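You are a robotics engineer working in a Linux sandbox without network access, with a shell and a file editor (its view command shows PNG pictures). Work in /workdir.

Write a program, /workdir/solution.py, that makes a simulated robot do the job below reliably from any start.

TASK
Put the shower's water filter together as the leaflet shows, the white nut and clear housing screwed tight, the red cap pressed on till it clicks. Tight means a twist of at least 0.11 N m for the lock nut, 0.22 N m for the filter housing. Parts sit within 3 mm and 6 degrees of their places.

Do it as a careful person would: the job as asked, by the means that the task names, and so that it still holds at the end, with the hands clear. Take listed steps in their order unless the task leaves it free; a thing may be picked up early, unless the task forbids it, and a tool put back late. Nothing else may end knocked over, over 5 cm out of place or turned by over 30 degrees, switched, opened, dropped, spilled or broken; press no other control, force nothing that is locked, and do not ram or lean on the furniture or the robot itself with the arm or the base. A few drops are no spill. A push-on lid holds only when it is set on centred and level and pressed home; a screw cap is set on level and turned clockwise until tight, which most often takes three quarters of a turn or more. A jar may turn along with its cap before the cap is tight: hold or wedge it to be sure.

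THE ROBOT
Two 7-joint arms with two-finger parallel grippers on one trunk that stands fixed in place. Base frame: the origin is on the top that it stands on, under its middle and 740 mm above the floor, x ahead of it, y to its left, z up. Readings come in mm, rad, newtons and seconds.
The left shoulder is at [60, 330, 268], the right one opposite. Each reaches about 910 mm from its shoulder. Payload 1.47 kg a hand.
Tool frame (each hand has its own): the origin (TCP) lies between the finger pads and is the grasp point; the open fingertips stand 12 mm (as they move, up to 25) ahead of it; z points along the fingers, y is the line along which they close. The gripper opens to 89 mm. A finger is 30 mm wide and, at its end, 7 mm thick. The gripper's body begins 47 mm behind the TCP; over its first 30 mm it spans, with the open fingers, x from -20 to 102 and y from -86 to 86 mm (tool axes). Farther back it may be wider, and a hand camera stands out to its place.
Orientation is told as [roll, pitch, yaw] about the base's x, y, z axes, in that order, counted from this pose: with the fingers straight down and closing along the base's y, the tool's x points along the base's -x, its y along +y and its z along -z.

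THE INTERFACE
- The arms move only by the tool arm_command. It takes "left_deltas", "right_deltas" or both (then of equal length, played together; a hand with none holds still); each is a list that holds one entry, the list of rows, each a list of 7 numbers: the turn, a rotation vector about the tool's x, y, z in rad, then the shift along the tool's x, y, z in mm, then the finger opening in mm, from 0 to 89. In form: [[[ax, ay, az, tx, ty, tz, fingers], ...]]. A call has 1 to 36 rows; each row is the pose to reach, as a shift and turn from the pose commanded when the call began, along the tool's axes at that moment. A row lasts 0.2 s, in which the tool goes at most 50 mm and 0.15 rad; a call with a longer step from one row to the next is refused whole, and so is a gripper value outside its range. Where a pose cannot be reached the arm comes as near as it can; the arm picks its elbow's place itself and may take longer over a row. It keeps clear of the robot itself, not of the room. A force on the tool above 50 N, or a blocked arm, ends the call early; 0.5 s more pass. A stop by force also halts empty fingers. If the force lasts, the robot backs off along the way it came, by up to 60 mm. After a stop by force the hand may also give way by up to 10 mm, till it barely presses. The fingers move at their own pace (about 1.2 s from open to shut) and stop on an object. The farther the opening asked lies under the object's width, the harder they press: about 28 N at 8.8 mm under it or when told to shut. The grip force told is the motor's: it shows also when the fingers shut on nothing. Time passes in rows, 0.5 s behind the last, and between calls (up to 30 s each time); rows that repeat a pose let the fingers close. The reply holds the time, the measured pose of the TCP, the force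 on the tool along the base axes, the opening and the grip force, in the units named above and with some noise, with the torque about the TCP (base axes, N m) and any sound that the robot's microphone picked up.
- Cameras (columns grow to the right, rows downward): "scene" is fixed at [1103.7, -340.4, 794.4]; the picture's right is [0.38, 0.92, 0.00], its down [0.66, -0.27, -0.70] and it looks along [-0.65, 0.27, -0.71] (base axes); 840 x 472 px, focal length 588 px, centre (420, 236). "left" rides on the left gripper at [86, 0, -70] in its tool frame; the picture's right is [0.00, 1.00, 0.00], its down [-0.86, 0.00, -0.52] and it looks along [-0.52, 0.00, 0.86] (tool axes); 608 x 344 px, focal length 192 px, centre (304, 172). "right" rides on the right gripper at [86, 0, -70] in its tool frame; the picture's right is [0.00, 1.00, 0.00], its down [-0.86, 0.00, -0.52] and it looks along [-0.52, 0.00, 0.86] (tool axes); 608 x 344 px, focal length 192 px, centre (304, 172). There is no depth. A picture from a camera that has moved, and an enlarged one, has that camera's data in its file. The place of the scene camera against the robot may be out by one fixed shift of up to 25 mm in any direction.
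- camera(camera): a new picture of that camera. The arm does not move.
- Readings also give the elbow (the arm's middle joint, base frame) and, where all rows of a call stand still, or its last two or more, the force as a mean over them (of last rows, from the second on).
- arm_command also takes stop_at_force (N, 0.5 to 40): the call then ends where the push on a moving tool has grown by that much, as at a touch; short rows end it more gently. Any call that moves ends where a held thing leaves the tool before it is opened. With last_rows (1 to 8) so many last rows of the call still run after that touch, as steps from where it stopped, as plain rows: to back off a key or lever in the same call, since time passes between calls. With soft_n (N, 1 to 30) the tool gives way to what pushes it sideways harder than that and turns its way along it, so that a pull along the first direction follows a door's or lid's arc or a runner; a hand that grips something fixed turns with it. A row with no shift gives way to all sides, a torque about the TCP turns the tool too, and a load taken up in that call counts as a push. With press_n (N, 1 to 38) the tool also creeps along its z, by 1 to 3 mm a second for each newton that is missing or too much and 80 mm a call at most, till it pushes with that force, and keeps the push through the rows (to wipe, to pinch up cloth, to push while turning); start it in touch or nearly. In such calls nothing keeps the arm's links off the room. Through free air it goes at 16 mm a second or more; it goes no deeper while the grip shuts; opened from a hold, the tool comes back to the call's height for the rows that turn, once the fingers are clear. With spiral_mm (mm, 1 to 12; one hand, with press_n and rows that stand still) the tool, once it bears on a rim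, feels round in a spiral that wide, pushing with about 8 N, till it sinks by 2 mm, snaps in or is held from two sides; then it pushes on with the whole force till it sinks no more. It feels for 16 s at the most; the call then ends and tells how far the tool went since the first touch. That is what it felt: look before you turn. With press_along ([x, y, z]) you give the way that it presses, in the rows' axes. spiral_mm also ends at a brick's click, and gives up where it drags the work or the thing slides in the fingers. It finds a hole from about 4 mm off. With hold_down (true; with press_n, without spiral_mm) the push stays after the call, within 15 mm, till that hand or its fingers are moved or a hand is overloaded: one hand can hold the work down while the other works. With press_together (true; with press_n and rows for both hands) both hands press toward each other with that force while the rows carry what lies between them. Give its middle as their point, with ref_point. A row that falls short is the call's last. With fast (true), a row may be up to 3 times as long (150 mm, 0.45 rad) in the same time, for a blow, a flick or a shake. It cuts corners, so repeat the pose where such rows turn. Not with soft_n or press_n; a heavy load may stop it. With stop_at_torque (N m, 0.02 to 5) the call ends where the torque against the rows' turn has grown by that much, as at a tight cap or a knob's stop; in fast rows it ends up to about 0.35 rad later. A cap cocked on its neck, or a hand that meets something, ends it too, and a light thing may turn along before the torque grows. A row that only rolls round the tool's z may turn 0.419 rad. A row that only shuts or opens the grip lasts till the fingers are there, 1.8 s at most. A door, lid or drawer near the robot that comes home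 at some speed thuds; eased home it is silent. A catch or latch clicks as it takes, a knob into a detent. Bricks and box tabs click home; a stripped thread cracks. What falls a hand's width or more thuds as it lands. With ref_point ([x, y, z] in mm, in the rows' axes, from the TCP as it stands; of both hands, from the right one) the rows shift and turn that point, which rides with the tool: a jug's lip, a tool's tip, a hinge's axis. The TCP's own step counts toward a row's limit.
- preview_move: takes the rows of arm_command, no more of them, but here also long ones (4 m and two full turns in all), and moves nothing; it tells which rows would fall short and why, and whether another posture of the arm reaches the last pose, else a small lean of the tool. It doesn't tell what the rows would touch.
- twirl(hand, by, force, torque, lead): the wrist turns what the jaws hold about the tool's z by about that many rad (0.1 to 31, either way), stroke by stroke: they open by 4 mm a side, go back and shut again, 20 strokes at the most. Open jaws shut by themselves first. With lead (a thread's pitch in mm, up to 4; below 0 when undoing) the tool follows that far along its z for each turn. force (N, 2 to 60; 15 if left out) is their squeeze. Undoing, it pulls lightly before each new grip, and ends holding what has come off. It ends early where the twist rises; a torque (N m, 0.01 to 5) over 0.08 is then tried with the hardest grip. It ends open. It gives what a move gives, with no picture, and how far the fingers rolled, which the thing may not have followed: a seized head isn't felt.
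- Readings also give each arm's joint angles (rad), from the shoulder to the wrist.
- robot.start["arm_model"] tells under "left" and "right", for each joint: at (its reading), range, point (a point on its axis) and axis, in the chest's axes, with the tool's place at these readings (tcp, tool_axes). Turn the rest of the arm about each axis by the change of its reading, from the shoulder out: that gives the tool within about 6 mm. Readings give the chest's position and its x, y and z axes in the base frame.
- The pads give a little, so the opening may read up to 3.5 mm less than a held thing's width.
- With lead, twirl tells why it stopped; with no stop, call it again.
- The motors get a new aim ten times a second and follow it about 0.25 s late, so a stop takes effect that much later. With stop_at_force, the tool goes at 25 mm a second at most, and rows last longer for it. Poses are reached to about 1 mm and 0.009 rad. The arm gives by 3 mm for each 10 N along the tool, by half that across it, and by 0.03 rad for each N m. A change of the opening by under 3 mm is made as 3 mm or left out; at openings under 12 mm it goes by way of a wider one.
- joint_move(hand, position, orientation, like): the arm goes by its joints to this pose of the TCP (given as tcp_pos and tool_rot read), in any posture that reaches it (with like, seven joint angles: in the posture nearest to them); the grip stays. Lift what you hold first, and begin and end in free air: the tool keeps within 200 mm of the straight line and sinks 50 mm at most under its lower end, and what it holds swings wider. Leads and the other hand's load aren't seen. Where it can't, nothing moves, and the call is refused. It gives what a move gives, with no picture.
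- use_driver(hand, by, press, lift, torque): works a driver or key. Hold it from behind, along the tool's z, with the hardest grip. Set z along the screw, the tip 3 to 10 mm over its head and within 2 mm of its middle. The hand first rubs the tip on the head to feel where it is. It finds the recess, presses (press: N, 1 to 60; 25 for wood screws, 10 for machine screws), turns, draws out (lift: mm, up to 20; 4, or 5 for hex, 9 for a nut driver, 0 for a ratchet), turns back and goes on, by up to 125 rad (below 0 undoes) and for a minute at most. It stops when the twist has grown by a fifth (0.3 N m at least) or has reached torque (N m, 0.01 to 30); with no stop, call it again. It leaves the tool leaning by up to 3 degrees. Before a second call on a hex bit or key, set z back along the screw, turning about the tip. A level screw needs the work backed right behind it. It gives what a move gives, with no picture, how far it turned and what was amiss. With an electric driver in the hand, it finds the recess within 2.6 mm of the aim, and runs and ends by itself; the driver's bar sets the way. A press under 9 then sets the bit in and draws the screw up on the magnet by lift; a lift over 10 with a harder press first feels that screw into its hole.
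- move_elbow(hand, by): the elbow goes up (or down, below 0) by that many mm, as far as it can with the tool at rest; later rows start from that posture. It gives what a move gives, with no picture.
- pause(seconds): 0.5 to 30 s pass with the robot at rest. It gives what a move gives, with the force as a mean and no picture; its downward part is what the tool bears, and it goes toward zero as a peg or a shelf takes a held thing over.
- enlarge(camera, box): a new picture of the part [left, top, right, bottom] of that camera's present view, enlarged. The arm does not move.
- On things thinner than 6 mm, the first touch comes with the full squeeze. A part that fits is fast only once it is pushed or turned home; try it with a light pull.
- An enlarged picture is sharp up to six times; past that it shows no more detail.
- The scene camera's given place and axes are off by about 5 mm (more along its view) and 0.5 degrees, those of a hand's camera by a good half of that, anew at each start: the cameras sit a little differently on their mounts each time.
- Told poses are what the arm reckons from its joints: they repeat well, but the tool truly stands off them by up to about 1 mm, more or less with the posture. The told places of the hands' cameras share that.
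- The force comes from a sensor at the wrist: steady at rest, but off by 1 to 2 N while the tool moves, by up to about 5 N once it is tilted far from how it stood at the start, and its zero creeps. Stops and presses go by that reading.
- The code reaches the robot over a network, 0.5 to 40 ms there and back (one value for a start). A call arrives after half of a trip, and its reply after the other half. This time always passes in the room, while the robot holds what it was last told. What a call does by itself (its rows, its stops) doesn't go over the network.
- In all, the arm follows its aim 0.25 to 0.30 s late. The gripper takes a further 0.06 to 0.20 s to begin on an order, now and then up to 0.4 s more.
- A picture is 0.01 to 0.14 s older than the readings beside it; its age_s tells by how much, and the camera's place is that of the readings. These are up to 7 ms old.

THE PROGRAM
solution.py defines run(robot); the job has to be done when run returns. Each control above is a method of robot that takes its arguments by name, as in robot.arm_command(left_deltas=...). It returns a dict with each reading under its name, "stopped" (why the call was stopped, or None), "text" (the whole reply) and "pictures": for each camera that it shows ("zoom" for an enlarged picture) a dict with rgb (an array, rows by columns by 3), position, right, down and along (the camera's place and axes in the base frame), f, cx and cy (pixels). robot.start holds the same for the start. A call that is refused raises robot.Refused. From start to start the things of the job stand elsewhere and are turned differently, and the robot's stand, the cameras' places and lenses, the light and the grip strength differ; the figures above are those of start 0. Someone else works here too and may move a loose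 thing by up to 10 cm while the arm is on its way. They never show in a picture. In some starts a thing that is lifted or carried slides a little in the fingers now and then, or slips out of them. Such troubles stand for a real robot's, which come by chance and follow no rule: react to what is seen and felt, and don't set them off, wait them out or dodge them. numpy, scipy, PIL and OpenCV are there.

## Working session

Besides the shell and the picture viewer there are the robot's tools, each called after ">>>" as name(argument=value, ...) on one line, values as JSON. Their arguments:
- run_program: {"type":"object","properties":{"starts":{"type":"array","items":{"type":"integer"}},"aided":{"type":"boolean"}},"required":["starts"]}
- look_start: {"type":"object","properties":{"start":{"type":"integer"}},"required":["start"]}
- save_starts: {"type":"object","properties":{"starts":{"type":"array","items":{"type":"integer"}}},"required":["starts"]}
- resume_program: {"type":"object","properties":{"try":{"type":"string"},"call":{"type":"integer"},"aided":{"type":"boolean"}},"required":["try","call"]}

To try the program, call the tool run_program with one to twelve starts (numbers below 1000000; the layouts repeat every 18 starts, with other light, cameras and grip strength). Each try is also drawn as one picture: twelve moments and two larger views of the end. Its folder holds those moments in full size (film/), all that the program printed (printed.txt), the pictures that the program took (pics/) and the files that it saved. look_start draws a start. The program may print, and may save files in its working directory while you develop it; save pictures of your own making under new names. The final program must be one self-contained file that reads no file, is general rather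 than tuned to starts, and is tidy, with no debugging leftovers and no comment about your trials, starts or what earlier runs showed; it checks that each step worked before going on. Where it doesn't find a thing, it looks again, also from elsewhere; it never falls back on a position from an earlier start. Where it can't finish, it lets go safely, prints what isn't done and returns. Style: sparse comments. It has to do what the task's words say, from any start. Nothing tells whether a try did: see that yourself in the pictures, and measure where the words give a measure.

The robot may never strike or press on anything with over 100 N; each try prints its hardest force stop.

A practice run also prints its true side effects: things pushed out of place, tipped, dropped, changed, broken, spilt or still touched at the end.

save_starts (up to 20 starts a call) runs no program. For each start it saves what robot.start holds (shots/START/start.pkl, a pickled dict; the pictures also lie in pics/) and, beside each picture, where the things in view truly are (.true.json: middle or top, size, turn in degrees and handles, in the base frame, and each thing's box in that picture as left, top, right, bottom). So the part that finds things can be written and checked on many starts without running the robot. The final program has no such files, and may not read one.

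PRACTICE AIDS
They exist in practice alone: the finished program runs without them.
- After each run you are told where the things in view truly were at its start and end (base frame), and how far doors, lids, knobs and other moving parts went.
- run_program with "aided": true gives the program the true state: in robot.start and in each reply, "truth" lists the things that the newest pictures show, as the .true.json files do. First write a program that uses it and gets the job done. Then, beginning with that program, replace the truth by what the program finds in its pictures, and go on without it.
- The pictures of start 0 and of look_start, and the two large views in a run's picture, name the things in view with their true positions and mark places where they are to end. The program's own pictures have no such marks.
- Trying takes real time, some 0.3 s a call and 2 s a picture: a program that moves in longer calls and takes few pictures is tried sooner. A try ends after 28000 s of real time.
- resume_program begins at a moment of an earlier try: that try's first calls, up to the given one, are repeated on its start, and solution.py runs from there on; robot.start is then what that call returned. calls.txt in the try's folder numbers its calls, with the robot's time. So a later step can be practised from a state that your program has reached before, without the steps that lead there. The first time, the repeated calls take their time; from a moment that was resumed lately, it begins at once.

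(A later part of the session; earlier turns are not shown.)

```bash
cd /workdir; cat src/c_model.py src/d_rig.py
```

```text
class Kinematics:
    """One arm's joints, for judging where it can reach."""

    REST = np.array([0, 0, 0, 2.2, 0, 0.6, 0])
    WEIGHTS = np.array([1, 0.5, 1, 0.5, 0.7, 0.5, 0.35])

    def __init__(self, start, hand):
        model = start['arm_model'][hand]
        origin, chest = np.array(start['chest position']), np.array(start['chest axes'])
        self.at, self.limits = np.array(model['at']), np.array(model['range'])
        self.points = origin + np.array(model['point']) @ chest
        self.axes = np.array(model['axis']) @ chest
        self.axes /= np.linalg.norm(self.axes, axis=1)[:, None]
        self.tcp = origin + np.array(model['tcp']) @ chest
        self.tool = Rotation.from_matrix((np.array(model['tool_axes']) @ chest).T).as_matrix()
        self.shoulder = self.points[0, :2]

    def bearing(self, point):
        dx, dy = point[:2] - self.shoulder
        return np.arctan2(dy, dx)

    def forward(self, joints):
        turns = turned(self.axes * (joints - self.at)[:, None])
        frame, shift = np.eye(3), np.zeros(3)
        points, axes = np.zeros((7, 3)), np.zeros((7, 3))
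        for i in range(7):
            points[i], axes[i] = frame @ self.points[i] + shift, frame @ self.axes[i]
            frame = frame @ turns[i]
            shift = points[i] - frame @ self.points[i]
        return frame @ self.tcp + shift, frame @ self.tool, points, axes

    def solve(self, pose):
        """Joint angles for a pose and how awkward they are, or None and infinity."""
        goal, tool = pose[:3], leaning(*pose[3:])
        rest = self.REST + np.eye(7)[0] * self.bearing(goal)
        joints = rest + np.eye(7)[6] * wrap(self.bearing(goal) - pose[3])
        low, high = self.limits.T
        for k in range(45):
            tcp, now, points, axes = self.forward(joints)
            error = np.r_[(goal - tcp) / 200, Rotation.from_matrix(tool @ now.T).as_rotvec()]
            if np.linalg.norm(error) < 4e-3:
                slack = np.minimum(joints - low, high - joints)
                return joints, np.sum(((joints - rest) * self.WEIGHTS) ** 2) + 3 * np.exp(-slack / 0.12).sum()
            jacobian = np.vstack([np.cross(axes, tcp - points).T / 200, axes.T])
            inverse = jacobian.T @ np.linalg.inv(jacobian @ jacobian.T + 2e-3 * np.eye(6))
            change = inverse @ error
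            if k < 12:
                change += 0.3 * (np.eye(7) - inverse @ jacobian) @ (rest - joints)
            joints = np.clip(joints + change * min(1, 0.4 / abs(change).max()), low + 0.03, high - 0.03)
        return None, np.inf

    def forearm(self, joints):
        elbow, wrist = self.forward(joints)[2][3:5]
        return np.array([np.r_[wrist + share * (elbow - wrist), 55] for share in (0.2, 0.4, 0.7, 1)])


def fingertip(opening):
    """How far the fingertips stand ahead of the TCP."""
    return np.interp(opening, [0, 14, 28, 42, 50, 60, 75, 89], [24.3, 24.8, 24.8, 23.6, 22.7, 20.6, 17, 12])


def grip_offset(part, azimuth, side):
    """From a part's foot to the TCP that holds it. The ring is taken by its wall."""
    tip = fingertip(part.width)
    ahead = tip * np.sin(LEAN) - 15 * np.cos(LEAN) + 0.5
    above = tip * np.cos(LEAN) + 15 * np.sin(LEAN) + part.depth
    return above * UP - ahead * heading(azimuth) + side * 26.4 * heading(azimuth + np.pi / 2)


def hand_balls(pose, opening):
    """Balls (x, y, z, radius) that cover the fingers, hand, camera and wrist."""
    tip, half = fingertip(opening), opening / 2
    balls = [(x, half + 3.5, tip - back, 3.5) for x in (-12, -4, 4, 12) for back in (3, 10)]
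    balls += [(x, half + 7, tip - back, 7) for x in (-9, 0, 9) for back in (20, 34)]
    balls += [(0, half + 16, tip - 52, 16), (0, half + 20, -62, 22), (0, 30, -70, 24), (0, 14, -105, 42)]
    balls += [(x, -y, z, r) for x, y, z, r in balls]
    balls += [(0, 0, -70, 24), (-36, 0, -105, 28), (50, 0, -75, 18), (82, 0, -72, 28), (0, 0, -150, 48), (0, 0, -200, 48)]
    balls += [(76 * np.cos(a), 76 * np.sin(a), -247, 58) for a in np.arange(8) * np.pi / 4]
    balls = np.array(balls)
    balls[:, :3] = pose[:3] + balls[:, :3] @ leaning(*pose[3:]).T
    return balls


def outside(points, outline):
    """Distance outside a convex outline; below zero inside it."""
    sides = np.roll(outline, -1, 0) - outline
    normals = sides[:, ::-1] * [1, -1] / np.linalg.norm(sides, axis=1)[:, None]
    normals *= np.sign(((outline - outline.mean(0)) * normals).sum(1))[:, None]
    return ((points[..., None, :2] - outline) * normals).sum(-1).max(-1)


class Table:
    """What is known to stand on the table."""

    def __init__(self, shoulders):
        self.spots, self.trays, self.tent = {}, [], None
        self.posts = [(xy, 62, 340) for xy in shoulders] + [(np.mean(shoulders, 0), 48, 900)]

    def floor(self, xy):
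        return TRAY_FLOOR if any(outside(xy, tray) < -8 for tray in self.trays) else 0

    def tent_gap(self, balls):
        if self.tent is None:
            return np.inf
        spot, yaw = self.tent
        u, v = ((balls[:, :2] - spot) @ heading(yaw + turn)[:2] for turn in (0, np.pi / 2))
        z = balls[:, 2]
        faces = [((sign * v - TENT_FOOT) * TENT_TOP + z * run) / np.hypot(TENT_TOP, run)
                 for sign, run in ((-1, TENT_FOOT + TENT_RIDGE), (1, TENT_FOOT - TENT_RIDGE))]
        section = np.maximum(np.max(faces + [z - TENT_TOP], 0), 0)
        return (np.hypot(section, np.maximum(abs(u) - TENT_HALF, 0)) - balls[:, 3]).min()

    def crowding(self, balls, ignore):
        """A cost that is near zero in the open, and 3 or more where the balls may touch something."""
        def gap(across, top):
            return (np.hypot(np.maximum(across, 0), np.maximum(balls[:, 2] - top, 0)) - balls[:, 3]).min()

        def post(xy, radius, top):
            return gap(np.linalg.norm(balls[:, :2] - xy, axis=1) - radius, top)

        gaps = [(self.tent_gap(balls) - 30, 15)] + [(post(*p) - 5, 10) for p in self.posts]
        sizes = {part.name: (part.radius, part.height + RACK_TOP) for part in PARTS}
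        for name, spot in self.spots.items():
            if name != ignore:
                radius, top = sizes.get(name, (35, 140))
                tall = top > 100
                gaps.append((post(spot.xy, radius + tall * spot.doubt, top) - 1 - 7 * tall, 2 + 8 * tall))
        for tray in self.trays:
            out = outside(balls, tray)
            gaps.append((gap(np.maximum(out, -7 - out), TRAY_RIM), 1.5))
        return sum(3 * np.exp(-room / scale) if room > 0 else 3 - 5 * room / scale for room, scale in gaps)


class Rig:
    """The arms and cameras. A pose is (x, y, z, azimuth, tilt)."""

    def __init__(self, robot):
        self.robot, self.reading = robot, robot.start
        self.arms = {hand: Kinematics(robot.start, hand) for hand in HANDS}
        self.table = Table([arm.shoulder for arm in self.arms.values()])
        self.first = {camera: View(picture) for camera, picture in robot.start['pictures'].items()}
        self.mounts = {hand: (self.tool(hand).T @ (self.first[hand].place - self.tcp(hand)),
                              self.tool(hand).T @ self.first[hand].axes) for hand in HANDS}
        self.mount_error = {}
        self.opening = dict.fromkeys(HANDS, 89)
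        self.held = None
        self.heard = []

    def read(self, hand, key):
        return np.array(self.reading[f'{hand}_{key}'], float)

    def tcp(self, hand):
        return self.read(hand, 'tcp_pos')

    def tool(self, hand):
        return rotation(self.read(hand, 'tool_rot'))

    def pose(self, hand):
        x, y, z = self.tool(hand).T
        return np.r_[self.tcp(hand), np.arctan2(y[0], -y[1]), np.arctan2(x[2], -z[2])]

    def note(self, hand, reply):
        self.reading = reply
        if reply.get('heard'):
            self.heard.append(str(reply['heard']))
        if self.held and self.read(hand, 'gripper_width') < 0.45 * self.held.width:
            name, self.held = self.held.name, None
            raise Retry(f'the {name} slipped out of the fingers')
        return bool(reply['stopped'])

    def command(self, hand, rows, **options):
        """Plays rows; tells whether they were stopped."""
        rows = np.array(rows, float).tolist()
        self.opening[hand] = rows[-1][6]
        return self.note(hand, self.robot.arm_command(**{f'{hand}_deltas': [rows]}, **options))

    def grip(self, hand, opening):
        self.command(hand, [[0] * 6 + [opening]])

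    def between(self, hand, poses, step, turn=0.13):
        """Poses from the present one through the given ones, a step or a turn apart."""
        last, path = self.pose(hand), []
        for pose in poses:
            count = max(np.linalg.norm((pose - last)[:3]) / step, np.linalg.norm((pose - last)[3:]) / turn)
            count = int(np.ceil(count - 0.05))
            path += [last + (pose - last) * k / count for k in range(1, count + 1)]
            last = pose
        return path or [last]

    def rows(self, hand, path, opening):
        tcp, tool = self.tcp(hand), self.tool(hand)
        rows, last = [], np.zeros(3)
        for pose in path:
            turn = Rotation.from_matrix(tool.T @ leaning(*pose[3:])).as_rotvec()
            if np.linalg.norm(turn - last) > np.pi:
                turn *= 1 - 2 * np.pi / np.linalg.norm(turn)
            rows.append([*turn, *(tool.T @ (pose[:3] - tcp)), opening])
            last = turn
        return rows

    def unwound(self, hand, poses):
        """The same poses with their azimuths counted on from the present one."""
        poses = np.array(poses, float)
        now = self.pose(hand)[3]
        poses[:, 3] += now + wrap(poses[0, 3] - now) - poses[0, 3]
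        return poses

    def move(self, hand, *poses, opening=None, step=42, touch=None):
        """Goes straight through the poses; tells whether a force stopped it."""
        path = self.between(hand, self.unwound(hand, poses), step)
        if step > 10 and len(path) > 1:
            path.insert(-1, 0.2 * path[-2] + 0.8 * path[-1])
        options = {'stop_at_force': touch} if touch else {}
        opening = self.opening[hand] if opening is None else opening
        size = 36 if np.ptp(np.array(path)[:, 3]) < 5.5 else 24
        return any(self.command(hand, self.rows(hand, path[k:k + size], opening), **options)
                   for k in range(0, len(path), size))

    def settle(self, hand, pose):
        for _ in range(3):
            if np.linalg.norm(self.tcp(hand)[:2] - pose[:2]) < 0.45:
                return
            self.move(hand, pose)

    def can_follow(self, hand, poses):
        path = self.between(hand, self.unwound(hand, poses), 400, 0.6)
        rows = np.array(self.rows(hand, path, self.opening[hand])).tolist()
        return 'short' not in self.robot.preview_move(**{f'{hand}_deltas': [rows]})['text']

    def hanging(self):
        return max(0, self.held.depth - 15) if self.held else 0

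    def clears_leaflet(self, hand, poses):
        for pose in self.between(hand, poses, 30, 0.2):
            load = np.r_[pose[:2], pose[2] - self.hanging() - 10, 35]
            if self.table.tent_gap(np.vstack([hand_balls(pose, 89), load])) < 30:
                return False
        return True

    def travel(self, hand, goal, then=(), opening=None, by_joints=True):
        """Goes over everything to the goal, in a posture that also reaches the poses after it.

        Tells whether it got there."""
        now = self.pose(hand)
        turn = wrap(goal[3] - now[3])
        for level in (CRUISE, HIGH - 40):
            level += self.hanging()
            for spin in (turn, turn - np.copysign(2 * np.pi, turn))[:1 + (abs(turn) > 1)]:
                onward = [np.r_[pose[:3], now[3] + spin, pose[4]] for pose in (goal, *then)]
                way = [np.r_[pose[:2], max(pose[2], level), pose[3:]] for pose in (now, onward[0])] + onward[:1]
                if self.clears_leaflet(hand, way[:2]) and self.can_follow(hand, way + onward[1:]):
                    return self.arrive(hand, way, opening)
        if not by_joints or not self.swing(hand, goal):
            return False
        return self.can_follow(hand, [goal, *then]) and self.arrive(hand, [goal], opening)

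    def arrive(self, hand, way, opening):
        if opening not in (None, self.opening[hand]) and way[0][2] > self.tcp(hand)[2] + 20:
            self.move(hand, way[0])
            way = way[:1] * 2 + way[1:]
        self.move(hand, *way, opening=opening)
        miss = self.pose(hand) - way[-1]
        return np.linalg.norm(miss[:3]) < 6 and abs(wrap(miss[3:])).max() < 0.05

    def inward(self, hand, pose, level):
        """That pose at a given height, drawn toward the shoulder as far as reach demands."""
        arm = self.arms[hand]
        for back in (0, 40, 80, 140, 200):
            high = np.r_[pose[:2], level, pose[3:]]
            high[:3] -= back * heading(arm.bearing(pose))
            joints, awkward = arm.solve(high)
            if joints is not None and joints[3] > 1.0:
                break
        return high, joints

    def swing(self, hand, goal):
        """Changes posture by a joint move, high over the leaflet, to end above the goal."""
        level = HIGH + self.hanging()
        high, joints = self.inward(hand, goal, level)
        if joints is None:
            return False
        now = self.pose(hand)
        if now[2] < level - 10:
            self.move(hand, np.r_[now[:2], max(now[2], CRUISE + self.hanging()), now[3:]], self.inward(hand, now, level)[0])
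        orientation = Rotation.from_matrix(leaning(*high[3:]) @ TOOL_AT_ZERO).as_euler('xyz')
        try:
            reply = self.robot.joint_move(hand=hand, position=high[:3].tolist(),
                                          orientation=orientation.tolist(), like=joints.tolist())
        except self.robot.Refused:
            return False
        return not self.note(hand, reply)

    def parking(self, hand):
        x, y = self.arms[hand].shoulder
        return np.array([x + 220, y + np.copysign(200, y), HIGH])

    def park(self, hand):
        place = self.parking(hand)
        if np.linalg.norm(self.tcp(hand) - place) > 30:
            self.travel(hand, np.r_[place, self.arms[hand].bearing(place), 0], opening=89)

    def park_both(self):
        """From the start poses: both hands go up, then out to their sides."""
        paths = {}
        for hand in HANDS:
            now = self.pose(hand)
            paths[hand] = self.between(hand, [np.r_[now[:2], HIGH, now[3:]], np.r_[self.parking(hand), now[3:]]], 42)
        count = max(map(len, paths.values()))
        rows = {f'{hand}_deltas': [np.array(self.rows(hand, path + path[-1:] * (count - len(path)), 89)).tolist()]
                for hand, path in paths.items()}
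        self.reading = self.robot.arm_command(**rows)

    def corrected(self, view, tool, error):
        view.place = view.place + tool @ error[:3]
        view.axes = turned(tool @ error[3:]) @ view.axes
        return view

    def look(self, camera, point, radius):
        """An enlarged picture of what lies within the radius of a point."""
        whole = copy(self.first[camera])
        if camera in HANDS:
            tool = self.tool(camera)
            whole.place = self.tcp(camera) + tool @ self.mounts[camera][0]
            whole.axes = tool @ self.mounts[camera][1]
        half = radius * whole.f / max((point - whole.place) @ whole.axes[:, 2], 50)
        half = np.minimum(max(half, 12) * whole.size / whole.size[1], whole.size / 2)
        middle = np.clip(whole.pixels(point), half, whole.size - half)
        box = np.round(np.r_[middle - half, middle + half]).astype(int).tolist()
        view = View(self.robot.enlarge(camera=camera, box=box)['pictures']['zoom'], whole.white)
        return self.corrected(view, tool, self.mount_error[camera]) if camera in self.mount_error else view
```

```bash
cd /workdir; cat dev/lib0.py; echo ------; cat dev/e14.py; echo -----; cat dev/e9.py; echo ----; cat dev/e10.py; echo; echo ---; cat dev/e11.py
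```

```text
import numpy as np, cv2, time
from PIL import Image
from scipy.spatial.transform import Rotation as Rot, Slerp
R0 = np.diag([-1.0, 1.0, -1.0])
def rot_of(rpy): return Rot.from_euler('xyz', rpy).as_matrix() @ R0
def rpy_of(R): return Rot.from_matrix(R @ R0).as_euler('xyz')
def down(yaw): return rot_of([0, 0, yaw])
def project(p, X):
    d = np.asarray(X, float) - p['position']
    z = d @ p['along']
    return np.stack([p['cx'] + p['f'] * (d @ p['right']) / z, p['cy'] + p['f'] * (d @ p['down']) / z], -1)
class Bot:
    def __init__(s, robot):
        s.r = robot; s.last = robot.start; s.T = {}; s.note(robot.start)
        s.grip = {h: min(89, robot.start[h+'_gripper_width']) for h in ('left', 'right')}
    def note(s, r):
        if 'left_tcp_pos' in r: s.last = r
        for t in r.get('truth', []) or []: s.T[t['name']] = t
        return r
    def pos(s, h): return np.array(s.last[h + '_tcp_pos'], float)
    def rot(s, h): return rot_of(s.last[h + '_tool_rot'])
    def force(s, h): return np.array(s.last[h + '_contact_force'], float)
    def cmd(s, h, rows, **kw):
        r = s.note(s.r.arm_command(**{h + '_deltas': [[list(map(float, x)) for x in rows]]}, **kw))
        s.grip[h] = rows[-1][6]
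        return r
    def move(s, h, p=None, R=None, g=None, step=40, astep=0.13, hold=0, **kw):
        p0, Ra = s.pos(h), s.rot(h)
        p = p0 if p is None else np.asarray(p, float)
        R = Ra if R is None else R
        g = s.grip[h] if g is None else g
        d = Ra.T @ (p - p0); w = Rot.from_matrix(Ra.T @ R).as_rotvec()
        n = int(max(1, np.ceil(np.linalg.norm(d) / step), np.ceil(np.linalg.norm(w) / astep)))
        if n + hold > 36:
            f = 0.5
            s.move(h, p0 + (p - p0) * f, Ra @ Rot.from_rotvec(w * f).as_matrix(), g, step, astep, **kw)
            return s.move(h, p, R, g, step, astep, hold, **kw)
        rows = [[*(w * k / n), *(d * k / n), g] for k in range(1, n + 1)]
        rows += [rows[-1]] * hold
        return s.cmd(h, rows, **kw)
    def show(s, h, tag=''):
        r = s.last
        print(tag, 't', r['t'], h, r[h+'_tcp_pos'], r[h+'_tool_rot'], 'F', r[h+'_contact_force'], 'M', r[h+'_wrist_torque'], 'w', r[h+'_gripper_width'], r[h+'_grip_force'], 'stop', r['stopped'], [k for k in r if k not in s.r.start], r.get('sound',''))
    def zoom(s, cam, pic, X, rad, name=None):
        c = project(pic, X); d = (np.asarray(X) - pic['position']) @ pic['along']
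        h = rad * pic['f'] / d
        H, W = pic['rgb'].shape[:2]
        box = [max(0, c[0]-h), max(0, c[1]-h), min(W, c[0]+h), min(H, c[1]+h)]
        p = s.note(s.r.enlarge(camera=cam, box=[int(round(x)) for x in box]))['pictures']['zoom']
        if name: Image.fromarray(p['rgb']).save(name + '.png')
        return p
    def cam(s, cam, name=None):
        p = s.note(s.r.camera(camera=cam))['pictures'][cam]
        if name: Image.fromarray(p['rgb']).save(name + '.png')
        return p
def lean(az, tilt):
    """camera side of the hand points to azimuth az; fingers lean that way by tilt"""
    u = np.array([np.cos(az), np.sin(az), 0]); w = np.array([0, 0, 1.0])
    x = np.cos(tilt) * u + np.sin(tilt) * w; z = np.sin(tilt) * u - np.cos(tilt) * w
    return np.stack([x, np.cross(z, x), z], 1)
class Kin:
    def __init__(s, start, h):
        m = start['arm_model'][h]
        c = np.array(start['chest position'])
        s.at = np.array(m['at']); s.lim = np.array(m['range']); s.P = np.array(m['point']) + c
        s.A = np.array(m['axis']); s.A /= np.linalg.norm(s.A, axis=1)[:, None]
        s.tcp = np.array(m['tcp']) + c; s.R = Rot.from_matrix(np.array(m['tool_axes']).T).as_matrix()
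        s.K = np.array([[[0, -a[2], a[1]], [a[2], 0, -a[0]], [-a[1], a[0], 0]] for a in s.A]); s.K2 = s.K @ s.K
    def fk(s, q):
        d = q - s.at
        E = np.eye(3) + np.sin(d)[:, None, None] * s.K + (1 - np.cos(d))[:, None, None] * s.K2
        R = np.eye(3); t = np.zeros(3); P = np.zeros((7, 3)); A = np.zeros((7, 3))
        for i in range(7):
            P[i] = R @ s.P[i] + t; A[i] = R @ s.A[i]
            R = R @ E[i]; t = P[i] - R @ s.P[i]
        return R @ s.tcp + t, R @ s.R, P, A
    def ik(s, p, R, q, n=60, rest=None):
        q = np.array(q, float)
        for k in range(n):
            pc, Rc, P, A = s.fk(q)
            e = np.r_[(p - pc) / 200, Rot.from_matrix(R @ Rc.T).as_rotvec()]
            if np.linalg.norm(e) < 2e-3: return q
            J = np.vstack([np.cross(A, pc - P).T / 200, A.T])
            Ji = J.T @ np.linalg.inv(J @ J.T + 2e-3 * np.eye(6))
            dq = Ji @ e
            if rest is not None and k < n // 2: dq += 0.3 * (np.eye(7) - Ji @ J) @ (rest - q)
            dq *= min(1, 0.4 / np.abs(dq).max())
            q = np.clip(q + dq, s.lim[:, 0] + 0.03, s.lim[:, 1] - 0.03)
        return None
def _jm(s, h, p, R, like=None):
    if not hasattr(s, 'kin'): s.kin = {k: Kin(s.r.start, k) for k in ('left', 'right')}
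    k = s.kin[h]; p = np.asarray(p, float)
    if like is None:
        a = np.arctan2(p[1] - k.P[0][1], p[0] - k.P[0][0]) * k.A[0][2]
        rest = np.array([a, 0, 0, 2.2, 0, 0.6, 0.])
        like = k.ik(p, R, rest, 100, rest)
    t0 = s.last['t']
    r = s.note(s.r.joint_move(hand=h, position=list(map(float, p)), orientation=list(map(float, rpy_of(R))), like=list(map(float, like))))
    print('jm', np.round(like, 2), r[h + '_joint angles'], round(r['t'] - t0, 1))
    return r
Bot.jm = _jm
def _show(s, h, tag=''):
    r = s.last
    print(tag, 't', r['t'], h[0], r[h+'_tcp_pos'], r[h+'_tool_rot'], 'F', r[h+'_contact_force'], 'M', r[h+'_wrist_torque'], 'w', r[h+'_gripper_width'], r[h+'_grip_force'], (r['stopped'] or '')[:70], [k for k in r if k not in s.r.start and 'joints allow' not in k and 'mean force' not in k and 'stopped in' not in k], r.get('sound',''))
Bot.show = _show
------
def run(robot):
    b = Bot(robot); h='right'
    for rows in ([[0,0,0,0,0,-50,89]], [[0,0,0,0,0,-50,89],[0,0,0,-700,0,-50,89],[0,0,0,-100,0,-50,89]], [[0,0,2.5,0,0,0,89]], [[0,0,-1,0,0,0,89],[0,0,-2.5,0,0,0,89],[0,0,-4,0,0,0,89]], [[0,0,0,230,0,100,89]], [[0,0,0,0,350,0,89]]):
        t=time.time(); r=robot.preview_move(right_deltas=[rows]); print(round(time.time()-t,2), {k:v for k,v in r.items() if k not in robot.start or k in('text','stopped','t')})
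    print({k:v for k,v in robot.start.items() if k not in('pictures','arm_model','text')})
    print({k:v for k,v in robot.start['pictures']['left'].items() if k!='rgb'})
-----
import pickle
def run(robot):
    b = Bot(robot); h = 'right'; n = 'filter housing'; sc = b.cam('scene'); D = []
    def tr():
        b.cam('scene'); print('   ', T(b, n), T(b, 'water filter base'), b.T['sealing ring']['foot_top_z'])
    def lk(tag, X, rad):
        p = look(b, h, X, rad, tag); D.append(dict(tag=tag, pic=p, X=X, tcp=b.pos(h), R=b.rot(h))); return p
    b.move(h, g=40); b.move(h, b.pos(h) + [0, 0, 80])
    B = np.array(b.T['water filter base']['centre']) * [1, 1, 0]
    c = np.array(b.T[n]['centre']); az = 0.2; R = lean(az, 0.7); u = np.array([np.cos(az), np.sin(az), 0])
    go(b, h, [c[0], c[1], 240], R); b.move(h, [c[0], c[1], 190], R, g=75)
    p = lk('h1', np.r_[c[:2], 130], 35); c2, s = fit(p, c, [(10.45, 142)]); print(c2, s)
    b.move(h, np.r_[c2, 102], R, step=10, stop_at_force=4); b.show(h)
    p = lk('h2', np.r_[c[:2], 135], 25); print(fit(p, c, [(10.45, 142)]))
    b.move(h, g=0); b.show(h)
    p = lk('h3', np.r_[c[:2], 135], 25); c3, s = fit(p, c, [(10.45, 142)]); print(c3, s)
    off = np.r_[c3, 4] - b.pos(h)
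    b.move(h, np.r_[c2, 260], R); b.show(h); print(T(b, n))
    b.move(h, np.r_[B[:2], 255] - u * 110, R)
    CB = [(5.3, 137), (6.1, 138), (14, 138), (19.45, 122), (21.05, 122)]
    p = lk('h4', B + [0, 0, 130], 35); B2, s = fit(p, B, CB); print(B2, s); draw(p, B2, CB, 'h4')
    X = b.pos(h) + off + [0, 0, 138]
    p = lk('h5', X, 25); c3, s = fit(p, X, [(10.45, X[2])]); print(c3 - X[:2], s)
    b.move(h, np.r_[B2, 152] - off, R); b.move(h, np.r_[B2, 142] - off, R); b.show(h); tr()
    b.move(h, np.r_[B2, 50] - off, R, step=5, stop_at_force=3); b.show(h)
    b.move(h, np.r_[B2, 30] - off, R, step=1, stop_at_force=3); b.show(h); print(b.pos(h) + off); tr()
    b.zoom('scene', sc, B + [0, 0, 90], 100, 'h6')
    b.move(h, g=75); tr()
    top = (b.pos(h) + off)[2] + 138
    b.move(h, np.r_[B2, top + 45], R); az0 = 0.3
    b.move(h, np.r_[B2, top + 45], lean(az0 + 2, 0))
    a1 = 2
    for k, (a0, a) in enumerate([(2.0, 4.5), (1.2, 3.5), (2.2, 4.5)]):
        R = lean(az0 + a0, 0)
        if k: turn(b, h, -(a0 - a1), 68)
        p = lk(f'k{k}', np.r_[b.pos(h)[:2], top - 10], 35); c, s = fit(p, b.pos(h), [(10.45, top)]); print(c, s); draw(p, c, [(10.45, top)], f'k{k}')
        b.move(h, np.r_[c, top - 38], R, g=68); b.show(h, 'back')
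        n_ = int(np.ceil(a / 0.41)); dz = a / 6.283 * 2
        rows = [[0, 0, 0, 0, 0, 0, 0]] + [[0, 0, a * i / n_, 0, 0, dz * i / n_, 0] for i in range(1, n_ + 1)]
        b.cmd(h, rows); b.show(h, 'turn'); b.move(h, g=68); a1 = a0 - a; tr(); top = b.T[n]['foot_top_z'][1]
    pickle.dump(D, open('D.pkl', 'wb'))
----
def run(robot):
    b = Bot(robot); h = 'right'; n = 'filter housing'; b.grip[h] = 75
    def tr():
        b.cam('scene'); print('   ', T(b, n), T(b, 'water filter base'), b.T[n]['foot_top_z'], b.T['sealing ring']['foot_top_z'])
    c = np.array([462.5, -141.4]); top = 176; az0 = 0.3
    b.move(h, np.r_[c, top - 38], lean(az0 + 2.3, 0), g=68); b.show(h); print(b.last['right_joint angles'])
    for k in range(6):
        a = 4.7; n_ = 12; lead = 2.5 * a / 6.283; push = 2.5
        rows = [[0, 0, 0, 0, 0, 0, 0], [0, 0, 0, 0, 0, push, 0]] + [[0, 0, a * i / n_, 0, 0, push + lead * i / n_, 0] for i in range(1, n_ + 1)]
        b.cmd(h, rows); b.show(h, 'turn')
        b.cmd(h, [[0, 0, 0, 0, 0, -push, 0], [0, 0, 0, 0, 0, -push, 68]] + [[0, 0, -a * i / n_, 0, 0, -push, 68] for i in range(1, n_ + 1)]); b.show(h, 'back')
        tr()
        if k in (0, 5): look(b, h, np.r_[c, 40], 60, f'k{k}'); b.cam(h, f'w{k}')

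---
def run(robot):
    b = Bot(robot); h = 'right'; n = 'filter housing'; b.grip[h] = 68
    def tr():
        b.cam('scene'); print('   ', T(b, n), T(b, 'water filter base'), b.T[n]['foot_top_z'], b.T['sealing ring']['foot_top_z'])
    c = np.array([462.5, -141.4]); top = 168; az0 = 0.3
    b.move(h, np.r_[c, top - 40], lean(az0 + 1.0, 0), g=68); b.show(h)
    b.move(h, g=0); b.show(h); tr()
    for F, M in ((22, 0.3), (30, 0.4), (38, 0.6)):
        r = b.cmd(h, [[0] * 7] * 3, press_n=F); b.show(h, 'press'); tr()
        r = turn(b, h, 0.9, 0, step=0.05, press_n=F, stop_at_torque=M); b.show(h, 'turn'); print(r['text'][:600]); tr()
        b.move(h, b.pos(h) + [0, 0, F * 0.3], g=0); b.move(h, g=68); b.show(h, 'open'); tr()
        b.move(h, np.r_[c, top - 40], lean(az0 + 1.0, 0), g=68); b.move(h, g=0); b.show(h, 'regrip'); tr()
```

```bash
cd /workdir; cat dev/e12.py; echo -----; cat dev/e13.py; echo ----; cat dev/e8.py;  echo ----; cat dev/e7.py; cat dev/data.py; cat dev/mont.py; ls runs/020_start3; cat shots/3/pics/000_scene.true.json | head -c 2500
```

```text
def run(robot):
    b = Bot(robot); h = 'right'; n = 'dust cap'; b.grip[h] = 0
    sc = b.cam('scene')
    def tr():
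        b.cam('scene'); print('   ', T(b, n), b.T[n]['foot_top_z'], T(b, 'water filter base'))
    b.move(h, g=68); b.move(h, b.pos(h) + [0, 0, 110]); B = np.array(b.T['water filter base']['centre'], float)
    c = np.array(b.T[n]['centre']); az = 0.3; R = lean(az, 0.7); u = np.array([np.cos(az), np.sin(az), 0])
    b.move(h, [c[0], c[1], 230], R, g=40); b.move(h, [c[0], c[1], 90], R)
    C = lambda z: [(13.15, z)]
    p = look(b, h, c, 25); c2, s = fit(p, c, C(20)); print(c2, s); draw(p, c2, C(20), 'a0')
    cu, cw = corner(28, 0.7)
    tgt = np.r_[c2, 4 + 4 + cw + 1.2] - u * (cu + 1)
    b.move(h, tgt + [0, 0, 20], R); b.move(h, tgt, R, stop_at_force=4); b.show(h)
    b.move(h, g=0); b.show(h)
    off = np.r_[c2, 20] - b.pos(h)
    b.move(h, np.r_[tgt[:2], 225], R); b.show(h); print(T(b, n))
    b.move(h, np.r_[B[:2], 200] - off - u * 60, R)
    p = look(b, h, np.r_[B[:2], 160], 30); B2, s = fit(p, B, [(10.45, 168)]); print(B2, s); draw(p, B2, [(10.45, 168)], 'a1')
    X = b.pos(h) + off
    p = look(b, h, X, 25); c3, s = fit(p, X, C(X[2])); print(c3 - X[:2], s); draw(p, c3, C(X[2]), 'a2')
    off[:2] = c3 - b.pos(h)[:2]
    b.move(h, np.r_[B2, 194] - off, R); b.move(h, np.r_[B2, 188] - off, R); tr()
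    r = b.move(h, np.r_[B2, 166] - off, R, step=1, stop_at_force=3); b.show(h); print(b.pos(h) + off); tr()
    b.zoom('scene', sc, np.r_[B[:2], 165], 40, 'a3')
    b.move(h, g=40); tr()
    b.move(h, b.pos(h) + [0, 0, 50]); tr()
    top = b.T[n]['foot_top_z'][1]
    R = lean(az, 0)
    b.move(h, np.r_[B2, top + 60], R, g=0)
    p = look(b, h, np.r_[B2, top], 25); c4, s = fit(p, B2, C(top)); print(c4, s); draw(p, c4, C(top), 'a4')
    b.move(h, np.r_[c4, top + 30], R)
    r = b.move(h, np.r_[c4, top + 15], R, step=2, stop_at_force=2); b.show(h); tr()
    for F in (10, 15, 20, 25, 30):
        r = b.cmd(h, [[0] * 7] * 5, press_n=F); b.show(h, 'press'); tr(); print(r['text'].split('left_tcp')[0], r['text'][-300:])
    b.move(h, b.pos(h) + [0, 0, 40]); tr()
    b.zoom('scene', sc, np.r_[B[:2], 165], 40, 'a5')
-----
import pickle
def run(robot):
    b = Bot(robot); D = []
    rows = {}
    for h, y in (('left', 520), ('right', -520)):
        R = b.rot(h); p = b.pos(h); up = R.T @ [0, 0, 400 - p[2]]; d = R.T @ ([250, y, 400] - p)
        rows[h + '_deltas'] = [[[0, 0, 0, *(up * k / 3), 89] for k in (1, 2, 3)] + [[0, 0, 0, *(up + (d - up) * k / 13), 89] for k in range(1, 14)]]
        rows[h + '_deltas'] = [[list(map(float, r)) for r in rows[h + '_deltas'][0]]]
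    r = b.note(robot.arm_command(**rows)); b.show('left'); b.show('right')
    sc = b.cam('scene'); D.append(dict(tag='scene', pic=sc))
    for x in (0, 280, 560):
        for y in (120, 236 + 60):
            if x == 560: continue
            pass
    for box in ([100, 100, 436, 289], [330, 283, 666, 472], [200, 190, 536, 379]):
        D.append(dict(tag='tile', pic=b.note(robot.enlarge(camera='scene', box=box))['pictures']['zoom']))
    B = np.array(b.T['water filter base']['centre']); cur = None
    for n in ('orange cartridge', 'sediment pad', 'water filter base', 'sealing ring', 'dust cap'):
        c = np.array(b.T[n]['centre']) if n in b.T else np.array(b.T['lock nut']['centre'])
        h = 'left' if c[1] > 100 else 'right'; sh = np.array([60, 330 if h == 'left' else -330])
        if cur and cur != h: b.move(cur, [250, 520 if cur == 'left' else -520, 400], lean(0, 0))
        az = np.arctan2(*(c[:2] - sh)[::-1]); u = np.array([np.cos(az), np.sin(az), 0])
        if np.hypot(*(c[:2] - sh)) < 400: az = 1.57; u = np.array([0, 1, 0.]); c = c + [150, 100, 0]
        P = np.r_[c[:2], 330] - u * 130
        try:
            if cur != h: go(b, h, P + [0, 0, 30], lean(az, 0.7))
            b.move(h, P, lean(az, 0.7), g=54)
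        except Exception as e: print('fail', n, e); continue
        cur = h; b.show(h, n)
        w = b.cam(h); c = np.array(b.T[n]['centre']) if n in b.T else c
        if n in ('water filter base', 'orange cartridge'): D.append(dict(tag='wide', pic=w, R=b.rot(h), tcp=b.pos(h), h=h))
        try: D.append(dict(tag='hover', n=n, pic=b.zoom(h, w, c, 140), R=b.rot(h), tcp=b.pos(h), h=h))
        except Exception as e: print('zoom', n, e)
    pickle.dump(dict(D=D, T=b.T, start={k: v for k, v in robot.start.items() if k != 'truth'}), open('D.pkl', 'wb'))
----
def run(robot):
    b = Bot(robot); h = 'right'; n = 'lock nut'
    b.grip[h] = 42
    def tr():
        b.cam('scene'); print('   ', T(b, n), T(b, 'water filter base'))
    P = b.pos(h); az0 = 0.3; top = 143
    turn(b, h, -wrap(azim(b.rot(h)) - az0) * -1 - 2.0, 38); b.show(h)
    def centre(top):
        C = [(6.1, top), (14.0, top), (19.45, 122), (21.05, 122)]
        p = look(b, h, np.r_[b.pos(h)[:2], top], 25); c, s = fit(p, b.pos(h), C[:2]); print('centre', c, s); draw(p, c, C, f'c{int(top*10)}')
        return c
    for k, (a0, a) in enumerate([(2.0, 4.0), (0.9, 3.2), (2.2, 4.5), (1.0, 3.2), (2.0, 2.0)]):
        R = lean(az0 + a0, 0)
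        turn(b, h, -wrap(az0 + a0 - azim(b.rot(h))) if k == 0 else -(a0 - a1), 38)
        c = centre(top)
        b.move(h, np.r_[c, top + 14.5], R); b.show(h, 'back')
        n_ = int(np.ceil(a / 0.41)); dz = min(a / 6.283 * 2, top - 138)
        rows = [[0, 0, 0, 0, 0, 0, 0]] + [[0, 0, a * i / n_, 0, 0, dz * i / n_, 0] for i in range(1, n_ + 1)]
        rows += [rows[-1], rows[-1][:6] + [38]]
        b.cmd(h, rows); b.show(h, 'turn'); top -= dz; a1 = a0 - a; tr()
    turn(b, h, -(1.0 - a1), 38)
    c = centre(top)
    b.move(h, np.r_[c, top + 14.5], lean(az0 + 1.0, 0)); b.show(h, 'back')
    b.move(h, g=0); b.show(h)
    bear(b, h, 15)
    for k in range(8):
        r = turn(b, h, 0.12, 0, step=0.04, lead=2); b.show(h)
        if k % 2: tr()
        if b.last['right_wrist_torque'][2] > 0.2: break
    tr()
----
def T(b, n):
    t = b.T[n]; return n[:6], t['centre'], t['yaw'], t['tilt']
def run(robot):
    b = Bot(robot); sc = b.cam('scene')
    B = np.array([460, -145, 0.]); h = 'right'
    n = 'lock nut'; c = np.array(b.T[n]['centre']); az = 1.57; R = lean(az, 0)
    go(b, h, [c[0], c[1], 210], R)
    b.move(h, [c[0], c[1], 80], R, g=40); b.show(h, n)
    C = lambda z: [(6.1, z), (14.0, z)]
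    p = look(b, h, c, 25); c2, s = fit(p, c, C(20)); print(c2, s)
    tgt = np.r_[c2, 4 + 3 + 24.8]
    b.move(h, tgt + [0, 0, 20], R); b.move(h, tgt, R, stop_at_force=4); b.show(h)
    b.move(h, g=0, hold=2); b.show(h)
    off = np.r_[c2, 20] - b.pos(h)
    b.move(h, np.r_[tgt[:2], 200], R); b.show(h); print(T(b, n))
    az = 0.3; R2 = lean(az, 0); u = np.array([np.cos(az), np.sin(az), 0]); off = R2 @ R.T @ off; R = R2
    go(b, h, np.r_[B[:2], 200] - u * 70, R)
    b.move(h, np.r_[B[:2], 145 + 16] - off - u * 70, R)
    CB = [BASE[0], BASE[3], (19.45, 122), (21.05, 122)]
    p = look(b, h, B + [0, 0, 100], 40); B2, s = fit(p, B, CB); print(B2, s); draw(p, B2, CB, 'a1')
    X = b.pos(h) + off
    p = look(b, h, X, 25); c3, s = fit(p, X, C(X[2])); print(c3 - X[:2], s); draw(p, c3, C(X[2]), 'a2')
    off[:2] = c3 - b.pos(h)[:2]
    b.move(h, np.r_[B2, 143 + 16] - off, R); settle(b, h, np.r_[B2, 141 + 16] - off, R); b.show(h); print(T(b, n), T(b, 'water filter base'))
    look(b, h, np.r_[B2, 150], 25, 'a3')
    b.move(h, np.r_[B2, 136] - off, R, step=1, stop_at_force=3); b.show(h); print(b.pos(h) + off, T(b, n))
    b.zoom('scene', sc, B + [0, 0, 130], 40, 'a4')
    for k in range(4):
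        r = b.note(robot.twirl(hand=h, by=12, force=15, torque=0.16, lead=2.0)); b.show(h); print(r['text'].split('\nt:')[0][:400]); 
        b.zoom('scene', sc, B + [0, 0, 130], 40, f'b{k}'); print(T(b, n), T(b, 'water filter base'))
    print(r['text'])
import pickle, glob, numpy as np
def load(pat='runs/019_*'):
    return {int(f.split('start')[1].split('/')[0]): pickle.load(open(f,'rb')) for f in sorted(glob.glob(pat+'/D.pkl'))}
import sys
from PIL import Image, ImageDraw
def mont(files, out='/tmp/m.png', cols=2, w=None):
    ims=[Image.open(f).convert('RGB') for f in files]
    if w: ims=[i.resize((w,int(i.height*w/i.width)),Image.LANCZOS) for i in ims]
    W=max(i.width for i in ims); H=max(i.height for i in ims)
    rows=(len(ims)+cols-1)//cols
    M=Image.new('RGB',(W*cols,H*rows))
    for k,(i,f) in enumerate(zip(ims,files)):
        ImageDraw.Draw(i).text((3,3),'/'.join(f.split('/')[-3:]),fill=(255,255,0))
        M.paste(i,((k%cols)*W,(k//cols)*H))
    M.save(out)
if __name__=='__main__':
    a=sys.argv[1:]
    mont(a[3:],a[0],int(a[1]),int(a[2]) or None)
calls.txt
film
film.png
pics
printed.txt
solution.py
{"time_s": 0.0, "things": [{"name": "water filter base", "centre": [460.0, -146.0, 69.0], "size": [70.0, 70.0, 137.0], "yaw": 72.0, "tilt": 0, "foot_top_z": [0.0, 137.0], "box": [362, 233, 408, 324]}, {"name": "sealing ring", "centre": [660.0, -216.0, 14.0], "size": [58.0, 57.0, 6.0], "yaw": 90.0, "tilt": 0, "foot_top_z": [11.0, 17.0], "box": [411, 388, 457, 426]}, {"name": "steel strainer", "centre": [325.0, -140.0, 9.0], "size": [43.0, 41.0, 10.0], "yaw": 90.0, "tilt": 0, "foot_top_z": [4.0, 14.0], "box": [326, 251, 352, 271]}, {"name": "gold cartridge", "centre": [199.0, -300.0, 10.0], "size": [43.0, 41.0, 20.0], "yaw": -11.0, "tilt": 0, "foot_top_z": [0.0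, 20.0], "box": [202, 250, 231, 275]}, {"name": "orange cartridge", "centre": [250.0, -140.0, 14.0], "size": [43.0, 41.0, 20.0], "yaw": 90.0, "tilt": 0, "foot_top_z": [4.0, 24.0], "box": [302, 226, 328, 250]}, {"name": "black cartridge", "centre": [325.0, -220.0, 14.0], "size": [43.0, 41.0, 20.0], "yaw": 90.0, "tilt": 0, "foot_top_z": [4.0, 24.0], "box": [282, 265, 311, 291]}, {"name": "sediment pad", "centre": [118.0, -75.0, 5.0], "size": [43.0, 41.0, 10.0], "yaw": 72.0, "tilt": 0, "foot_top_z": [0.0, 10.0], "box": [297, 190, 320, 206]}, {"name": "lock nut", "centre": [635.0, -135.0, 12.0], "size": [29.0, 28.0, 16.0], "yaw": 90.0, "tilt": 0, "foot_top_z": [4.0, 20.0], "box": [457, 354, 479, 378]}, {"name": "filter housing", "centre": [772.0, -160.0, 73.0], "size": [57.0, 56.0, 138.0], "yaw": 90.0, "tilt": 0, "foot_top_z": [4.0, 142.0], "box": [505, 360, 565, 467]}, {"name": "dust cap", "centre": [698.0, -135.0, 12.0], "size": [27.0, 27.0, 16.0], "yaw": 90.0, "tilt": 0, "foot_top_z": [4.0, 20.0], "box": [490, 382, 512, 406]}, {"name": "small red t-shirt", "centre": [296.0, 146.0, 11.0], "corners": [[386.0, 46.0, 17.0], [393.0, 249.0, 2.0], [201.0, 246.0, 10.0], [208.0, 51.0, 19.0]], "top_z": 34.0, "own_corners": [[269.0, 255.0, 12.0], [343.0, 255.0, 8.0], [362.0, 176.0, 9.0], [231.0, 174.0, 11.0]], "lies_open": 0.27, "neck": [291.0, 258.0, 8.0], "box": [388, 154, 488, 235]}, {"name": "filter leaflet", "centre": [650.0, 124.0, 133.0], "size": [420.0, 193.0, 265.0], "yaw": 12.0, "tilt": 0, "foot_top_z": [0.0, 265.0], "box": [452, 92, 813, 401]}, {"name": "filter layer tray", "centre": [250.0, -180.0, 7.0], "size": [240.0, 170.0, 13.0], "yaw": 0.0, "tilt": 0, "foot_top_z": [0.0, 13.0], "box": [220, 202, 374, 308]}]}
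```

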